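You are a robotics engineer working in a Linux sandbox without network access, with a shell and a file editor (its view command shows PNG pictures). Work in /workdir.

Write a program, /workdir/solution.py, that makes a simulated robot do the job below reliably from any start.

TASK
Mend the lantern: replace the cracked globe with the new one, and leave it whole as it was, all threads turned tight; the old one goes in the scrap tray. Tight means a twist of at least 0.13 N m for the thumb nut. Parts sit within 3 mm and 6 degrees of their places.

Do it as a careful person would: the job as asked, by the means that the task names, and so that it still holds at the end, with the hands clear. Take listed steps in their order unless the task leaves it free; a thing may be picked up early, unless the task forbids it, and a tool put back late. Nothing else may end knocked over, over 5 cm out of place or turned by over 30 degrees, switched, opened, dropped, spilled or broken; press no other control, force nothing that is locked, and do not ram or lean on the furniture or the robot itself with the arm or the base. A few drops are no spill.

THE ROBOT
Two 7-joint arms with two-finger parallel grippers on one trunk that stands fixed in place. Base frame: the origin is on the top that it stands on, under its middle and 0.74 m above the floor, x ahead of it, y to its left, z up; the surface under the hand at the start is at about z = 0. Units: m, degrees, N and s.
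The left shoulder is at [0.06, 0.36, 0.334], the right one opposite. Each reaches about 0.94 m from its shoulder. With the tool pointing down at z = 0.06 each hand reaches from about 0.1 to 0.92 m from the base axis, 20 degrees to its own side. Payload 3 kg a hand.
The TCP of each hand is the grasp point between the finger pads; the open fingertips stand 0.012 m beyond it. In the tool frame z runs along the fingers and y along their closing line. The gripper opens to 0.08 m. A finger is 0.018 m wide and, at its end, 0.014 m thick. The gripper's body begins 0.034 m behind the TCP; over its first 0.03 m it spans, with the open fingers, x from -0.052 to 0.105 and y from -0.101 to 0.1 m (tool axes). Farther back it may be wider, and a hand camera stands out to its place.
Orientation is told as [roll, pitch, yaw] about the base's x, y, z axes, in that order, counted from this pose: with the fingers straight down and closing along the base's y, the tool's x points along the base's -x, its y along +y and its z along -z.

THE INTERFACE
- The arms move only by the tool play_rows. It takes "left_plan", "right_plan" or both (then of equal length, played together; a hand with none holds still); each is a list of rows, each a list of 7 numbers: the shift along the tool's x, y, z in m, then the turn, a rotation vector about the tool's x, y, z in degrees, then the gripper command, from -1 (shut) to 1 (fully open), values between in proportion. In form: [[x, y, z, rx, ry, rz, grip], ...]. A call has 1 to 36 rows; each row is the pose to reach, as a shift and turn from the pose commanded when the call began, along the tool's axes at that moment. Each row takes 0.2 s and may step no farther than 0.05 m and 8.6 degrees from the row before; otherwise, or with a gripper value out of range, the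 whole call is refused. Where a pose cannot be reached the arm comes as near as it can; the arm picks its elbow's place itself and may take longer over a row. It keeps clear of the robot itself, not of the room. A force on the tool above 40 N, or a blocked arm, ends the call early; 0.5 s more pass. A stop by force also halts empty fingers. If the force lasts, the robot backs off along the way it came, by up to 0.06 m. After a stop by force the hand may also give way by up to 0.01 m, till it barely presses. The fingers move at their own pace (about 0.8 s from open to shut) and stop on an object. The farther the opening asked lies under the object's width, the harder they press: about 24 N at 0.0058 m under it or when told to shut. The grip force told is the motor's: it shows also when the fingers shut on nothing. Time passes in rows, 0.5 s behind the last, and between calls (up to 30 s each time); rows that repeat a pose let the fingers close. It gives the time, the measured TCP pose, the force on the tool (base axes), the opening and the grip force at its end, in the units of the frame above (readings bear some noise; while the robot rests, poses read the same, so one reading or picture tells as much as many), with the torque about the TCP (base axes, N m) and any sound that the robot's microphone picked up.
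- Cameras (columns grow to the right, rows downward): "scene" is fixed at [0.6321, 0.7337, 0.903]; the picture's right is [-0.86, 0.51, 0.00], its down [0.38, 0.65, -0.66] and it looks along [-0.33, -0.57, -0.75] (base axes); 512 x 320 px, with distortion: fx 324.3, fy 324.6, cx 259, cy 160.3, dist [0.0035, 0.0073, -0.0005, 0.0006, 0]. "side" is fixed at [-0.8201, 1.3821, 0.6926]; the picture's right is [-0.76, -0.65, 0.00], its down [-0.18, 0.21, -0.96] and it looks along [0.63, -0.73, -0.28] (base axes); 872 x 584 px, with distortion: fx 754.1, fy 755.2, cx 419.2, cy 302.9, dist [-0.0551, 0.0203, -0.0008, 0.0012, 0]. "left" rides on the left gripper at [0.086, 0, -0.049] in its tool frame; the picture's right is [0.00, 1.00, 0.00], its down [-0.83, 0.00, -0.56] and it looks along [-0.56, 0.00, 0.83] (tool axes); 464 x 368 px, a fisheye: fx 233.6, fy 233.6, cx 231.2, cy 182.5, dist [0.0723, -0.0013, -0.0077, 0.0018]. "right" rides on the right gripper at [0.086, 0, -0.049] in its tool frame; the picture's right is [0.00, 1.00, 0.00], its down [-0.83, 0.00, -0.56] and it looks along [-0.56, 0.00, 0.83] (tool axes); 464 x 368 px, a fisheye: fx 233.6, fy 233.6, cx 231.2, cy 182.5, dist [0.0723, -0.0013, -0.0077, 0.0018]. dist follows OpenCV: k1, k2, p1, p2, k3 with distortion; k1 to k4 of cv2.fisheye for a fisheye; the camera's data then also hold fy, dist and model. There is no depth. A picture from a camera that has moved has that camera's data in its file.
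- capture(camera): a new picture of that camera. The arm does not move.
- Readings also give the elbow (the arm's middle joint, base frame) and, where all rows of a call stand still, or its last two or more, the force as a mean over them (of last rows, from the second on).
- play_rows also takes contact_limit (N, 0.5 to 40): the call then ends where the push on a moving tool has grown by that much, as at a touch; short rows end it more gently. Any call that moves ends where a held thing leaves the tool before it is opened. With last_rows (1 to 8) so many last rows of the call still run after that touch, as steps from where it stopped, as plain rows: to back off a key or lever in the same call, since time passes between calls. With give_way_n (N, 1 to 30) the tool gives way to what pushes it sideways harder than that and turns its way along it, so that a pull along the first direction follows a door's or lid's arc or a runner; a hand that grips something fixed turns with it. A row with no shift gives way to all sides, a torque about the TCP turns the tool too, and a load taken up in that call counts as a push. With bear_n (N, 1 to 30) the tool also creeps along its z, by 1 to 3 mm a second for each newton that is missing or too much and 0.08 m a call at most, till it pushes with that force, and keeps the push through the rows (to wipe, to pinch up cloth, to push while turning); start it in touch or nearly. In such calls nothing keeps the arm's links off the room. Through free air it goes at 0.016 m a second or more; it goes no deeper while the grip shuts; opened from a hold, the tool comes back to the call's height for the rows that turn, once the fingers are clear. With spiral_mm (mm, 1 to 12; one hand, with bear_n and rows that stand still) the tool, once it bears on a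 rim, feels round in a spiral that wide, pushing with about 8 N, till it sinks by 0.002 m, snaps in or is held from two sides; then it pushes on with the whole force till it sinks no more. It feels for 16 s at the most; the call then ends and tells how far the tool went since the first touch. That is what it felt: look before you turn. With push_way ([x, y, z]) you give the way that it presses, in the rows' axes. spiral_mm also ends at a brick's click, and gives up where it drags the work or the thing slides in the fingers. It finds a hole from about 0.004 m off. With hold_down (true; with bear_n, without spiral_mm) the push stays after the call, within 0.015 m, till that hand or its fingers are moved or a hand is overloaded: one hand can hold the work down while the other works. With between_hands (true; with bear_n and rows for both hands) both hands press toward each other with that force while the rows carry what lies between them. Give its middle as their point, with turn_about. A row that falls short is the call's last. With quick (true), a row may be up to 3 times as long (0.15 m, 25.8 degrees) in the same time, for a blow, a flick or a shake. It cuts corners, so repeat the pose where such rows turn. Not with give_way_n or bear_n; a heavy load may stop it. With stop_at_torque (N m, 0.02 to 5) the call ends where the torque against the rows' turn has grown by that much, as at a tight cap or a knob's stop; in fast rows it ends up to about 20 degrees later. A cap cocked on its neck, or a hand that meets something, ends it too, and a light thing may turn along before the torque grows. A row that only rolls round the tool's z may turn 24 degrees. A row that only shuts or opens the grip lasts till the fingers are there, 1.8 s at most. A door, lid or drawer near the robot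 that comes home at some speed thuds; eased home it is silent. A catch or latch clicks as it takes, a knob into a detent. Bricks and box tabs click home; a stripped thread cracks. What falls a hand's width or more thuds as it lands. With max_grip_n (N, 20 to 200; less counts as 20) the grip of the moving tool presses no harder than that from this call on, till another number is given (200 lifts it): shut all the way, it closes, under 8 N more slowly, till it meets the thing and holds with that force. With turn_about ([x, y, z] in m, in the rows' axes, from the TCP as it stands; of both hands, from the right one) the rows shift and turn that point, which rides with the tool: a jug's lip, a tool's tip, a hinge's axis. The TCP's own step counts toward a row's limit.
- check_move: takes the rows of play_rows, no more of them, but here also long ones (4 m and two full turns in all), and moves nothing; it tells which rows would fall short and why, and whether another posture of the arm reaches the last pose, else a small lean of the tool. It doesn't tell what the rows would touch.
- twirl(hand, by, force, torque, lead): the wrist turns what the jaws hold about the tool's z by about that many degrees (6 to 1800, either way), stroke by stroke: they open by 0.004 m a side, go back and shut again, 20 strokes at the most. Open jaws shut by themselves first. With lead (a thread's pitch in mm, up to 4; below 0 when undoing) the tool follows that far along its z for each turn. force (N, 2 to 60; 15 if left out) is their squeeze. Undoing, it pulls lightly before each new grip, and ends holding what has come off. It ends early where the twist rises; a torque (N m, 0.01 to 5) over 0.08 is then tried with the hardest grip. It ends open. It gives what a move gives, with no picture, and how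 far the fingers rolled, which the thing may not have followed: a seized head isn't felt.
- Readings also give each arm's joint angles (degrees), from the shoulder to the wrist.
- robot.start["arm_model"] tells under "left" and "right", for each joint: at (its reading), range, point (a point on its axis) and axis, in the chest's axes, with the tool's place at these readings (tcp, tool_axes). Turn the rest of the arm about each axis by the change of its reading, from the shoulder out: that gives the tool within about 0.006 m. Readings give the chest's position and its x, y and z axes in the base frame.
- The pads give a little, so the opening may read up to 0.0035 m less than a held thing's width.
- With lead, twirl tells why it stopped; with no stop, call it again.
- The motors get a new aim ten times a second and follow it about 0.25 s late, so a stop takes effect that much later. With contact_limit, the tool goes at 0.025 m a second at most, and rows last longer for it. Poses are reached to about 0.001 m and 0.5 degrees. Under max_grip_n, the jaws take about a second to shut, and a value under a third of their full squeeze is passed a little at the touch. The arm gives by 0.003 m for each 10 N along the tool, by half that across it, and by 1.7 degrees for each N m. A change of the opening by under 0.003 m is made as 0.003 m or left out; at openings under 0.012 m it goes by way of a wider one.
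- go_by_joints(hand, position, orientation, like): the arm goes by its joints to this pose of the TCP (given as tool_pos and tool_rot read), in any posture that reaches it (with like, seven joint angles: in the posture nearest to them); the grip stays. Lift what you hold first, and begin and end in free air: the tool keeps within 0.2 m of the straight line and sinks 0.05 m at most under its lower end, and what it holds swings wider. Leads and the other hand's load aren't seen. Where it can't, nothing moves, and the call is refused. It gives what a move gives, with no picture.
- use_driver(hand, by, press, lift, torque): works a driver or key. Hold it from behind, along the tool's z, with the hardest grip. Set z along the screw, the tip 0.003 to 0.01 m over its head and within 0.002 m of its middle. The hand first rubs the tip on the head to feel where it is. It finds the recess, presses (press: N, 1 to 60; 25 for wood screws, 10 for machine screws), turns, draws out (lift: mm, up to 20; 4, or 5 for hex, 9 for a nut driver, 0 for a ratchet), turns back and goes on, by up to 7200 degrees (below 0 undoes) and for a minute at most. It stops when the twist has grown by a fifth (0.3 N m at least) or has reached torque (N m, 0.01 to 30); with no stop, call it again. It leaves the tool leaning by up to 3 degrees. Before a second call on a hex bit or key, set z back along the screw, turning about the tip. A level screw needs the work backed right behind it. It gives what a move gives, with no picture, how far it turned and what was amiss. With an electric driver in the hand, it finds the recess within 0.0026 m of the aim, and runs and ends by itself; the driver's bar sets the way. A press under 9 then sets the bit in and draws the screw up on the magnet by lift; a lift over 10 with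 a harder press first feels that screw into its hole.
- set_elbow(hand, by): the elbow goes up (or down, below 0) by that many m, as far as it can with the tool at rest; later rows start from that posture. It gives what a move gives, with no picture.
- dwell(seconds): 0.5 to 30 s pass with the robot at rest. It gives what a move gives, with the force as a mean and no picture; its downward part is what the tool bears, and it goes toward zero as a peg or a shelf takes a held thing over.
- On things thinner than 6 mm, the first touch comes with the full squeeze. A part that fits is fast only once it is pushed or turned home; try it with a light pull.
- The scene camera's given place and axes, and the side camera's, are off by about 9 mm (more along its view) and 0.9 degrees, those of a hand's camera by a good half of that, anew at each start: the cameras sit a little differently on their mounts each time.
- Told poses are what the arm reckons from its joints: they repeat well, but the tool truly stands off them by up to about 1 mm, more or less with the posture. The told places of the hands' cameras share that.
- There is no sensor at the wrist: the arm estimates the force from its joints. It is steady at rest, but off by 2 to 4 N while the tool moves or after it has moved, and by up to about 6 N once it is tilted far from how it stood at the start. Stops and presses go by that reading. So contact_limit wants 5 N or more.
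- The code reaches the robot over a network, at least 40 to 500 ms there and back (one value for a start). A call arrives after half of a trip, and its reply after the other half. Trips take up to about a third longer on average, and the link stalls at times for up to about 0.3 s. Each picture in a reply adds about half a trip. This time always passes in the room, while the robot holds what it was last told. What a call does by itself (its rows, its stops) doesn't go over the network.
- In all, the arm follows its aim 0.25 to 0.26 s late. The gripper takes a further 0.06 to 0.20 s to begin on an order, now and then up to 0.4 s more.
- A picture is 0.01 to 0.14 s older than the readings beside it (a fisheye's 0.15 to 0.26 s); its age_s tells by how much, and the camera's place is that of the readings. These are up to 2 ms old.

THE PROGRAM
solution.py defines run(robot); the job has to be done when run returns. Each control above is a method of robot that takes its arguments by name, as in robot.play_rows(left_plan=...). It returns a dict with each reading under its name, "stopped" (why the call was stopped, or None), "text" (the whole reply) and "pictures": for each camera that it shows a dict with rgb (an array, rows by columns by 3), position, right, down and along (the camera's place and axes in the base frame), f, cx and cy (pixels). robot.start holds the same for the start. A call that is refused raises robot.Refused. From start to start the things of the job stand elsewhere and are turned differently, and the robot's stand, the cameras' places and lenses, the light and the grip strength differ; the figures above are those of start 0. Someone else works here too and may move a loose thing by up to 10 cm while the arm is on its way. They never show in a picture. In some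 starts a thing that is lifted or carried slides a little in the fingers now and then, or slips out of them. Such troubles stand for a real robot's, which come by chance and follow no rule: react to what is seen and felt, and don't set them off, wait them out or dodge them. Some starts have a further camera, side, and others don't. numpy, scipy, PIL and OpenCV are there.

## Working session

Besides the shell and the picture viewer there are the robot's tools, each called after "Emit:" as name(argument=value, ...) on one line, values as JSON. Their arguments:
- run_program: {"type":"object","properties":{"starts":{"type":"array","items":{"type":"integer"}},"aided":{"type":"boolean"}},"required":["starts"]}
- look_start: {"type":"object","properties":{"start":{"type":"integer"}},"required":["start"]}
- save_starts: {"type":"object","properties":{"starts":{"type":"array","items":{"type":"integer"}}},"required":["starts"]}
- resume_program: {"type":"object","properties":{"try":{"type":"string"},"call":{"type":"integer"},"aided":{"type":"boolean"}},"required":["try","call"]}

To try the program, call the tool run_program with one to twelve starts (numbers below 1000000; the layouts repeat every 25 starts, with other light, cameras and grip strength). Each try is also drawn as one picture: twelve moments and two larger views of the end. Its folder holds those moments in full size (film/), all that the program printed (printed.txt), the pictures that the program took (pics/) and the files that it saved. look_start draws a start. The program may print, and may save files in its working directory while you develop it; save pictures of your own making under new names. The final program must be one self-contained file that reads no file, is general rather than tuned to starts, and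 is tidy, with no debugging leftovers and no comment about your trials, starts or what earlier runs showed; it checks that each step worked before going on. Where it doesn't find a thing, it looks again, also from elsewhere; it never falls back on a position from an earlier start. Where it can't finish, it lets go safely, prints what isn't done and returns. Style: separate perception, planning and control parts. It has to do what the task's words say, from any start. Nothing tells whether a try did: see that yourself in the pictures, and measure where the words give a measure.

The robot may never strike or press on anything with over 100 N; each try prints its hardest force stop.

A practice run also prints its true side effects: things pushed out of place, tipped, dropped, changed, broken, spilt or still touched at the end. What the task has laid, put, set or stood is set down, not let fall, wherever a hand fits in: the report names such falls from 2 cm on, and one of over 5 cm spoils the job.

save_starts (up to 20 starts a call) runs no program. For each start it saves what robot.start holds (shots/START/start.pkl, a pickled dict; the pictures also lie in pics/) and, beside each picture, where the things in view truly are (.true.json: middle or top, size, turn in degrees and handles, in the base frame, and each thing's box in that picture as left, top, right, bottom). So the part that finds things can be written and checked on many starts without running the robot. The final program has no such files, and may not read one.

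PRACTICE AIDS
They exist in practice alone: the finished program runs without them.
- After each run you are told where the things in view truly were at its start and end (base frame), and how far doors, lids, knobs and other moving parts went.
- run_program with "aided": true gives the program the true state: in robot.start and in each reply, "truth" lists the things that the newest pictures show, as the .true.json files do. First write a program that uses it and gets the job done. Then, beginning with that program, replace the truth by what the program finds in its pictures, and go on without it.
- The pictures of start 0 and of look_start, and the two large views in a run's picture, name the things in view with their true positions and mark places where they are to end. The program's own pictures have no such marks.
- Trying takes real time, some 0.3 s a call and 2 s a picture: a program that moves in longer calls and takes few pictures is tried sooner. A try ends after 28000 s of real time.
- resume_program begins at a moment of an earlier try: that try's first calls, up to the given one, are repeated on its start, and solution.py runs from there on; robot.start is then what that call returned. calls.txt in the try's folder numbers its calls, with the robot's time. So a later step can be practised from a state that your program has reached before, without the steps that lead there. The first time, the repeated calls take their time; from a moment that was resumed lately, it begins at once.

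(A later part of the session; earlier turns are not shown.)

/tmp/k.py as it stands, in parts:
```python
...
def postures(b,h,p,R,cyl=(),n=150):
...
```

View /workdir/pics/m.png

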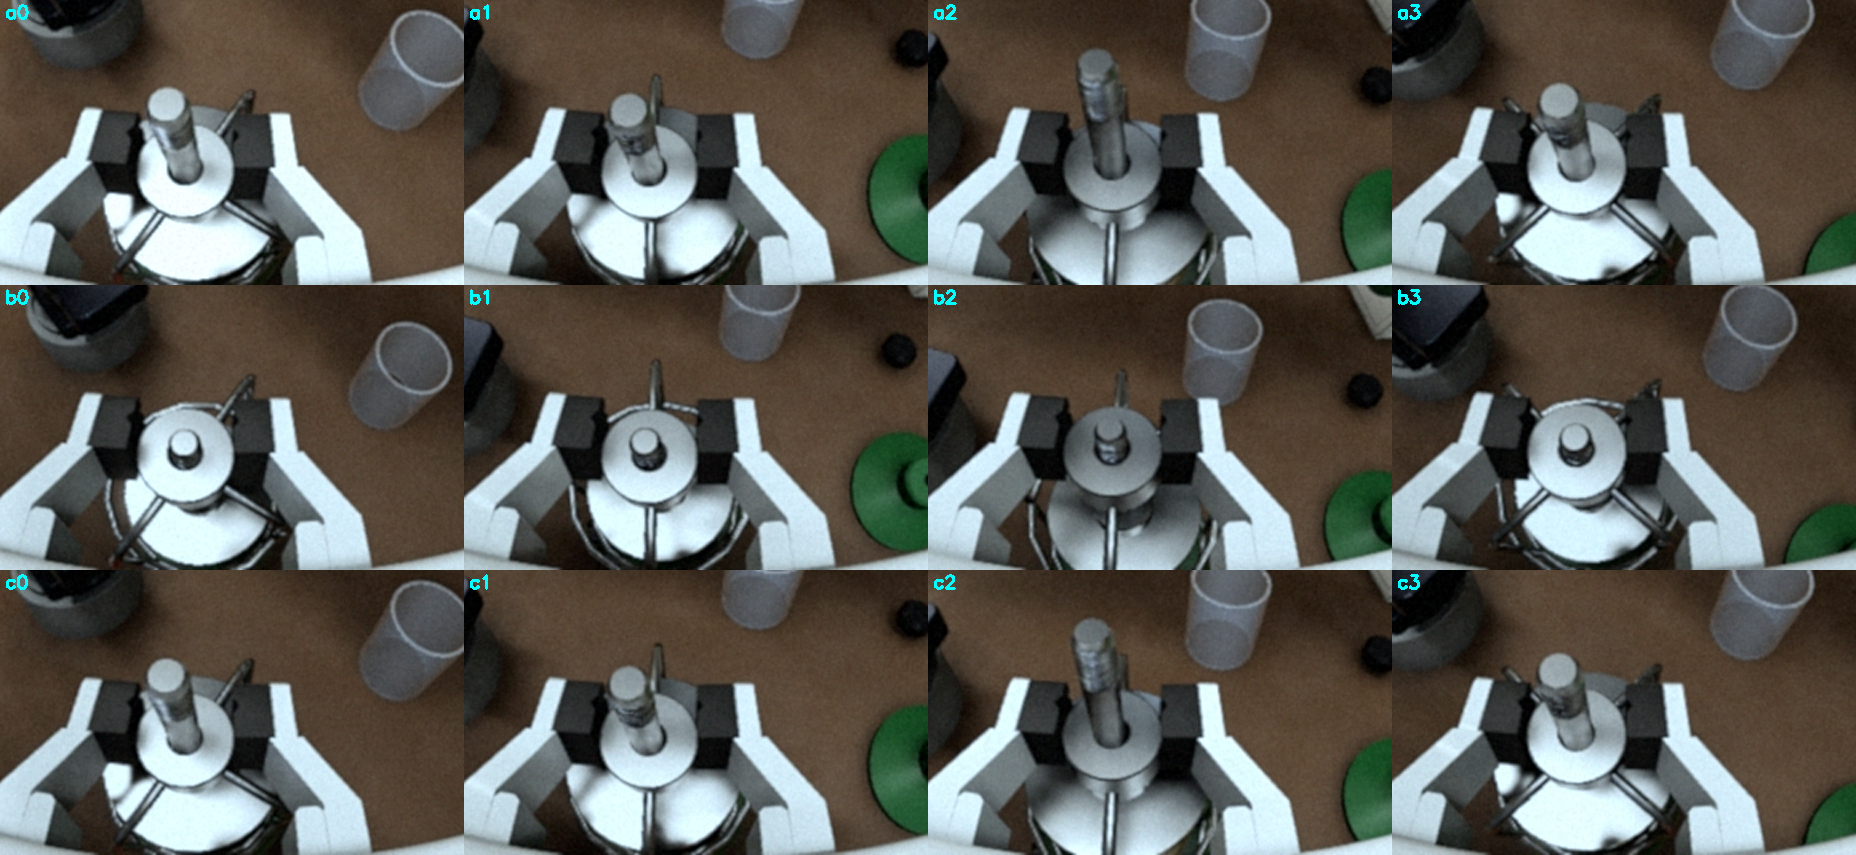

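```bash
mkdir -p /workdir/src && cd /workdir/src
cat > 00_head.py <<'E'
"""Mend the lantern: take it apart, change the globe, scrap the old one, put it together again.

The file has five parts: what is known of the things, the arms' kinematics, perception,
planning and control. The job itself is at the end. Units are m, degrees, N and s.
"""
from dataclasses import dataclass, replace

import cv2
import numpy as np
from scipy import ndimage
from scipy.spatial.transform import Rotation

HANDS = ('left', 'right')
UP = np.array([0., 0., 1.])


class Trouble(Exception):
    """A step did not work out."""


E
cat > 10_things.py <<'E'
# ---------------------------------------------------------------- the things

@dataclass(frozen=True)
class Grasp:
    tilt: float      # of the fingers from straight down
    height: float    # of the TCP over the part's foot
    width: float     # of the part between the pads


@dataclass(frozen=True)
class Part:
    name: str
    radius: float
    height: float
    seat: float      # height of its foot in the lantern
    fit: Grasp       # the grasp that passes it over the rod
    top: Grasp       # the grasp from above


ROD_TOP = 0.19
NUT = Part('thumb nut', 0.016, 0.020, 0.176, Grasp(0, 0.0155, 0.031), Grasp(0, 0.0155, 0.031))
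HOOD = Part('hood', 0.046, 0.036, 0.140, Grasp(0, 0.032, 0.0355), Grasp(0, 0.032, 0.0355))
GUARD = Part('guard', 0.0375, 0.097, 0.052, Grasp(75, 0.101, 0.0253), Grasp(0, 0.101, 0.0253))
REFLECTOR = Part('reflector', 0.029, 0.021, 0.115, Grasp(75, 0.023, 0.0215), Grasp(0, 0.023, 0.0215))
NEW_GLOBE = Part('new globe', 0.028, 0.070, 0.052, Grasp(75, 0.053, 0.0555), Grasp(0, 0.058, 0.0555))
OLD_GLOBE = replace(NEW_GLOBE, name='cracked globe')
LANTERN = Part('lantern', 0.047, 0.196, 0.0, None, None)
TRAY = Part('tray', 0.088, 0.035, 0.0, None, None)
TRAY_FLOOR = 0.004


E
cat > 20_kinematics.py <<'E'
# ---------------------------------------------------------------- kinematics

# The left arm is the mirror image of the right one, so one chain serves for both.
MIRROR = {'left': np.array([1., -1., 1.]), 'right': np.array([1., 1., 1.])}
ARM_FOOT = np.array([0.06, -0.36, 0.])
LINKS = ((0, 0.334, 0), (0, 0, -1), (0, 0.316, 1), (0.0825, 0, 1),
         (-0.0825, 0.384, -1), (0, 0, 1), (0.088, 0, 1), (0, 0.207, 0))   # length, offset, twist
JOINT_SIGN = np.array([1., 1., 1., -1., 1., -1., 1.])
JOINT_ZERO = np.array([0., 0., 0., 0., 0., 180., 45.])
JOINT_MIN = np.array([-164., -99., -164., 6., -164., -33., -209.])
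JOINT_MAX = np.array([164., 99., 164., 174., 164., 179., 119.])
REST = np.array([-90., -10., 0., 105., 0., 100., -45.])
FINGERS_DOWN = np.diag([-1., 1., -1.])

# Balls that cover the arm: link, place in the link's frame, radius. Link 7 is the tool.
BALLS = np.array(
    [(0, 0, 0, -0.17, .065), (0, 0, 0, -0.11, .062), (0, 0, -0.03, -0.04, .06), (0, 0, -0.075, 0, .062),
     (1, 0, 0, 0.075, .062), (1, 0, 0, 0.02, .06), (1, 0, -0.06, 0.03, .06), (1, 0, -0.12, 0, .06),
     (1, 0, -0.17, 0, .06), (2, 0, 0, -0.11, .06), (2, 0, 0, -0.06, .06), (2, 0.04, 0.03, -0.02, .055),
     (2, 0.0825, 0.06, 0, .058), (2, 0.0825, 0.02, 0, .056), (3, 0, 0, 0.06, .058), (3, 0, 0, 0.02, .056),
     (3, -0.04, 0.03, 0.03, .055), (3, -0.0825, 0.06, 0, .058), (3, -0.0825, 0.11, 0, .058),
     (4, 0, 0, -0.23, .058), (4, 0, 0.03, -0.19, .05), (4, 0, 0.06, -0.15, .042), (4, 0, 0.08, -0.10, .038),
     (4, 0, 0.085, -0.055, .042), (4, 0, 0.082, 0, .054), (4, 0, 0.03, 0, .052), (5, 0, 0, 0.003, .054),
     (5, 0.045, 0, 0, .047), (5, 0.088, 0.042, 0, .05), (5, 0.088, -0.01, 0, .05),
     (6, 0, 0, 0.075, .05), (6, 0.045, 0.045, 0.085, .03), (6, 0.06, 0.06, 0.085, .022)]
    + [(7, 0, y, z, .034) for y in (-0.075, -0.038, 0, 0.038, 0.075) for z in (-0.064, -0.09)]
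    + [(7, 0.086, 0, -0.056, .024), (7, 0.05, 0, -0.08, .018), (7, -0.036, 0, -0.062, .024)]
    + [(7, 0, y, z, r) for s in (-1, 1) for y, z, r in ((s * 0.047, 0.002, .013), (s * 0.062, -0.02, .016))])
BALL_LINK = BALLS[:, 0].astype(int)
BALL_RADIUS = BALLS[:, 4]


def level(heading):
    """The level unit vector with this heading."""
    a = np.radians(heading)
    return np.stack([np.cos(a), np.sin(a), np.zeros_like(a)], -1)


def tool_axes(heading, tilt):
    """The tool with its fingers tilted toward the heading and its camera on the upper, far side."""
    ahead, t = level(heading), np.radians(tilt)[..., None]
    x, z = np.cos(t) * ahead + np.sin(t) * UP, np.sin(t) * ahead - np.cos(t) * UP
    return np.stack([x, np.cross(z, x), z], -1)


def link_frames(joints):
    """Origins (n, 8, 3) and axes (n, 8, 3, 3) of the right arm's links and tool."""
    angles = np.radians(np.atleast_2d(joints) * JOINT_SIGN + JOINT_ZERO)
    angles = np.column_stack([angles, np.full(len(angles), np.radians(135.))])
    cos, sin = np.cos(angles)[:, :, None], np.sin(angles)[:, :, None]
    origins, axes = np.empty((len(angles), 8, 3)), np.empty((len(angles), 8, 3, 3))
    origin, (x, y, z) = ARM_FOOT, np.eye(3)
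    for i, (length, offset, twist) in enumerate(LINKS):
        if twist:
            y, z = twist * z, -twist * y
        origin = origin + length * x + offset * z
        x, y = cos[:, i] * x + sin[:, i] * y, cos[:, i] * y - sin[:, i] * x
        origins[:, i], axes[:, i, :, 0], axes[:, i, :, 1], axes[:, i, :, 2] = origin, x, y, z
    return origins, axes


def tool_pose(hand, joints):
    """The TCP and the tool's axes in one posture."""
    origins, axes = link_frames(joints)
    m = MIRROR[hand]
    return origins[0, 7] * m, axes[0, 7] * np.outer(m, m)


def arm_balls(hand, joints):
    """The middles of the balls that cover the arm (n, k, 3), and the TCP (n, 3)."""
    origins, axes = link_frames(joints)
    balls = [origins[:, i, None] + (axes[:, i] @ BALLS[BALL_LINK == i, 1:4].T).transpose(0, 2, 1) for i in range(8)]
    return np.concatenate(balls, 1) * MIRROR[hand], origins[:, 7] * MIRROR[hand]


def solve_ik(hand, joints, position, axes, rounds):
    """Steps of least joint motion toward tool poses, as the arm itself takes them.

    Gives the postures, what they miss the poses by, and how freely the tool can move there.
    """
    m = MIRROR[hand]
    position, axes = position * m, axes * np.outer(m, m)
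    for left in range(rounds, -1, -1):
        origins, frames = link_frames(joints)
        twist = np.cross(frames[:, 7], axes, axis=-2).sum(-1) / 2
        error = np.concatenate([position - origins[:, 7], 0.3 * twist], 1)
        spin = frames[:, :7, :, 2] * JOINT_SIGN[:, None]
        jacobian = np.concatenate([np.cross(spin, origins[:, 7:] - origins[:, :7]), 0.3 * spin], 2)
        gram = jacobian.transpose(0, 2, 1) @ jacobian
        if not left:
            miss = np.linalg.norm(position - origins[:, 7], axis=1) + 0.1 * np.linalg.norm(frames[:, 7] - axes, axis=(1, 2))
            return joints, miss, np.sqrt(np.abs(np.linalg.det(gram))) / 0.027
        step = np.degrees(jacobian @ np.linalg.solve(gram + 2e-5 * np.eye(6), error[:, :, None]))[:, :, 0]
        step *= np.minimum(1, 30 / (1e-9 + np.abs(step).max(1)))[:, None]
        joints = np.clip(joints + step, JOINT_MIN, JOINT_MAX)


def joint_room(joints):
    """How far the joints are from their nearest limit."""
    return np.minimum(joints - JOINT_MIN, JOINT_MAX - joints).min(-1)


E
cat > 40_planning.py <<'E'
# ---------------------------------------------------------------- planning

SPACE_CORNER = np.array([-0.5, -1.1, -0.02])
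SPACE_CELL = 0.02
SPACE_SHAPE = (76, 111, 60)
LOOK_RISE = 0.06       # a look pose lies so far above the grasp
LOOK_BACK = 0.04       # and, for tilted fingers, so far behind it
ENTRY_HEIGHT = 0.24    # no joint move ends lower than this
ROOM = 0.012           # least clearance of a planned move
JOINT_ROOM = 7.


def other(hand):
    return HANDS[hand == 'left']


def ball_distance(points, balls, radii):
    """Distance of points (..., 3) from the nearest of some balls."""
    distance = np.full(points.shape[:-1], np.inf)
    for ball, radius in zip(balls, radii):
        distance = np.minimum(distance, np.linalg.norm(points - ball, axis=-1) - radius)
    return distance


def trunk_balls():
    """Balls round the camera pole and the arms' feet."""
    pole = [(-0.2 * max(z - 0.1, 0), 0, z, 0.06 if z < 0.14 else 0.04) for z in np.arange(0.03, 1.0, 0.04)]
    feet = [(0.06 + x, side * 0.36, z, r) for side in (-1, 1)
            for x, z, r in ((0, 0.03, 0.088), (-0.07, 0.02, 0.098), (-0.05, 0.07, 0.08), (0, 0.12, 0.075))]
    balls = np.array(pole + feet)
    return balls[:, :3], balls[:, 3]


class World:
    """What stands on the table: the fixed clutter as a height map, the things as upright cylinders."""

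    def __init__(self, heights):
        self.feet = {}
        self.heights = heights
        cells = np.moveaxis(np.indices(SPACE_SHAPE), 0, -1) * SPACE_CELL + SPACE_CORNER
        floor = map_points()[heights > 0]
        tops = heights[heights > 0]
        clutter = np.full(SPACE_SHAPE, np.inf)
        for top in np.unique(tops):
            across = ndimage.distance_transform_edt(heights < top) * MAP_CELL - MAP_CELL / 2
            across = map_lookup(across, cells[:, :, 0])
            clutter = np.minimum(clutter, np.hypot(np.maximum(across, 0)[..., None], np.maximum(cells[..., 2] - top, 0)))
        self.field = np.minimum(clutter - 0.008, ball_distance(cells, *trunk_balls()))

    def distance(self, points):
        """Distance of points from the clutter and the trunk."""
        index = np.moveaxis((points - SPACE_CORNER) / SPACE_CELL, -1, 0)
        return ndimage.map_coordinates(self.field, index, order=1, mode='nearest')

    def clearance(self, hand, joints, idle=REST, skip=(), load=None):
        """The least room round the arm in each posture.

        idle is the other arm's posture, skip names things to leave out, load is (part, grasp) of what is held.
        """
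        balls, tcp = arm_balls(hand, joints)
        radii = BALL_RADIUS
        if load:
            part, grasp = load
            rises = np.linspace(min(part.radius, part.height / 2), part.height, 2, endpoint=False) - grasp.height
            balls = np.concatenate([balls, tcp[:, None] + rises[:, None] * UP], 1)
            radii = np.append(radii, [part.radius] * 2)
        moving, moving_radii = balls[:, 4:], radii[4:]
        room = (self.distance(moving) - moving_radii).min(1)
        links = (BALL_LINK > 0) & (BALL_LINK < 7)
        room = np.minimum(room, (balls[:, :len(links)][:, links, 2] - BALL_RADIUS[links]).min(1))
        far, near = slice(23, None), slice(0, 9)
        room = np.minimum(room, ball_gaps(balls[:, far], radii[far], balls[:, near], radii[near]) - 0.005)
        room = np.minimum(room, ball_gaps(moving, moving_radii, arm_balls(other(hand), idle)[0], BALL_RADIUS) - 0.005)
        for thing, foot in self.feet.items():
            if thing not in skip:
                across = np.maximum(np.linalg.norm(moving[..., :2] - foot[:2], axis=-1) - thing.radius, 0)
                above = np.maximum(moving[..., 2] - foot[2] - thing.height, 0)
                room = np.minimum(room, (np.hypot(across, above) - moving_radii).min(1))
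        return room


def ball_gaps(a, a_radii, b, b_radii):
    """The least gap between two sets of balls, for each of n postures."""
    a, b = a.astype(np.float32), b.astype(np.float32)
    squares = (a * a).sum(-1)[:, :, None] + (b * b).sum(-1)[:, None] - 2 * a @ b.transpose(0, 2, 1)
    return (np.sqrt(np.abs(squares)) - np.float32(a_radii[:, None] + b_radii)).min((1, 2))


E
cat > 29_map.py <<'E'
MAP_CORNER = np.array([-0.3, -0.9])
MAP_CELL = 0.01
MAP_SHAPE = (121, 181)


def map_points():
    """The places of the table map's cells."""
    return np.moveaxis(np.indices(MAP_SHAPE), 0, -1) * MAP_CELL + MAP_CORNER


def map_lookup(values, points):
    index = np.moveaxis((points[..., :2] - MAP_CORNER) / MAP_CELL, -1, 0)
    return ndimage.map_coordinates(values, index, order=1, mode='nearest')


E
cat > /workdir/dev/lay.py <<'E'
import json,glob,pickle
def layout(s):
    T={}
    for f in glob.glob(f'/workdir/shots/{s}/pics/*.true.json'):
        for t in json.load(open(f))['things']: T[t['name']]=t
    if s==0: T['leaflet']={'centre':[0.454,0.418,0.133],'yaw':-81,'size':[0.42,0.193,0.265]}
    if 'spare globes box' not in T:
        c={7:[0.65,-0.35],11:[0.65,-0.4],15:[0.55,-0.05]}[s]; T['spare globes box']={'centre':c+[.045],'yaw':-89,'size':[.2,.13,.09]}
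    if 'lamp cells box' not in T:
        c=T['spare globes box']['centre']; T['lamp cells box']={'centre':[c[0],c[1]-.24,.035],'yaw':-92,'size':[.15,.08,.07]}
    return T
def true_heights(T):
    P=map_points(); H=np.zeros(MAP_SHAPE)
    for n in('leaflet','spare globes box','lamp cells box'):
        t=T[n]; a=np.radians(t['yaw']); d=P-t['centre'][:2]
        u=d@[np.cos(a),np.sin(a)]; v=d@[-np.sin(a),np.cos(a)]
        m=(abs(u)<t['size'][0]/2+.005)&(abs(v)<t['size'][1]/2+.005); H[m]=np.maximum(H[m],np.ceil(t['size'][2]/.02)*.02)
    H[(P[...,0]>0.72)|(abs(P[...,1])>0.8)|(P[...,0]<-0.22)]=0.28
    return H
E
cd /workdir; cat src/*.py dev/lay.py > /tmp/t.py; cat >> /tmp/t.py <<'E'
import time
print(tool_pose('left',[26.9, 12.2, 4.9, 97.5, -1.1, 70.2, 32.0]))
print(tool_pose('right',REST)); print(link_frames(REST)[0])
t=time.time(); W=World(true_heights(layout(0))); print(time.time()-t)
q=np.random.uniform(JOINT_MIN,JOINT_MAX,(2000,7))
t=time.time(); c=W.clearance('left',q); print(time.time()-t,(c>0.012).mean())
t=time.time(); r,m,d=solve_ik('left',q,np.array([0.19,-0.04,0.1]),tool_axes(np.array(-90.),75.)[None],30); print(time.time()-t,(m<1e-3).mean(),np.percentile(d[m<1e-3],[5,50,95]))
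E
python3 /tmp/t.py
```

```text
(array([0.59387665, 0.03482916, 0.36724777]), array([[-0.99999707,  0.00104627,  0.0021834 ],
       [ 0.00104336,  0.99999857, -0.00133404],
       [-0.0021848 , -0.00133175, -0.99999673]]))
(array([ 0.06      , -0.80752886,  0.48552076]), array([[-7.07106781e-01,  7.07106781e-01, -1.58480958e-17],
       [ 6.83012702e-01,  6.83012702e-01,  2.58819045e-01],
       [ 1.83012702e-01,  1.83012702e-01, -9.65925826e-01]]))
[[[ 0.06       -0.36        0.334     ]
  [ 0.06       -0.36        0.334     ]
  [ 0.06       -0.30512718  0.64519925]
  [ 0.06       -0.38637382  0.65952522]
  [ 0.06       -0.77610293  0.70824348]
  [ 0.06       -0.77610293  0.70824348]
  [ 0.06       -0.8611044   0.68546741]
  [ 0.06       -0.80752886  0.48552076]]]
0.254774808883667
0.04423689842224121 0.5355
0.10202527046203613 0.197 [0.02213015 0.02908273 0.03731056]
```

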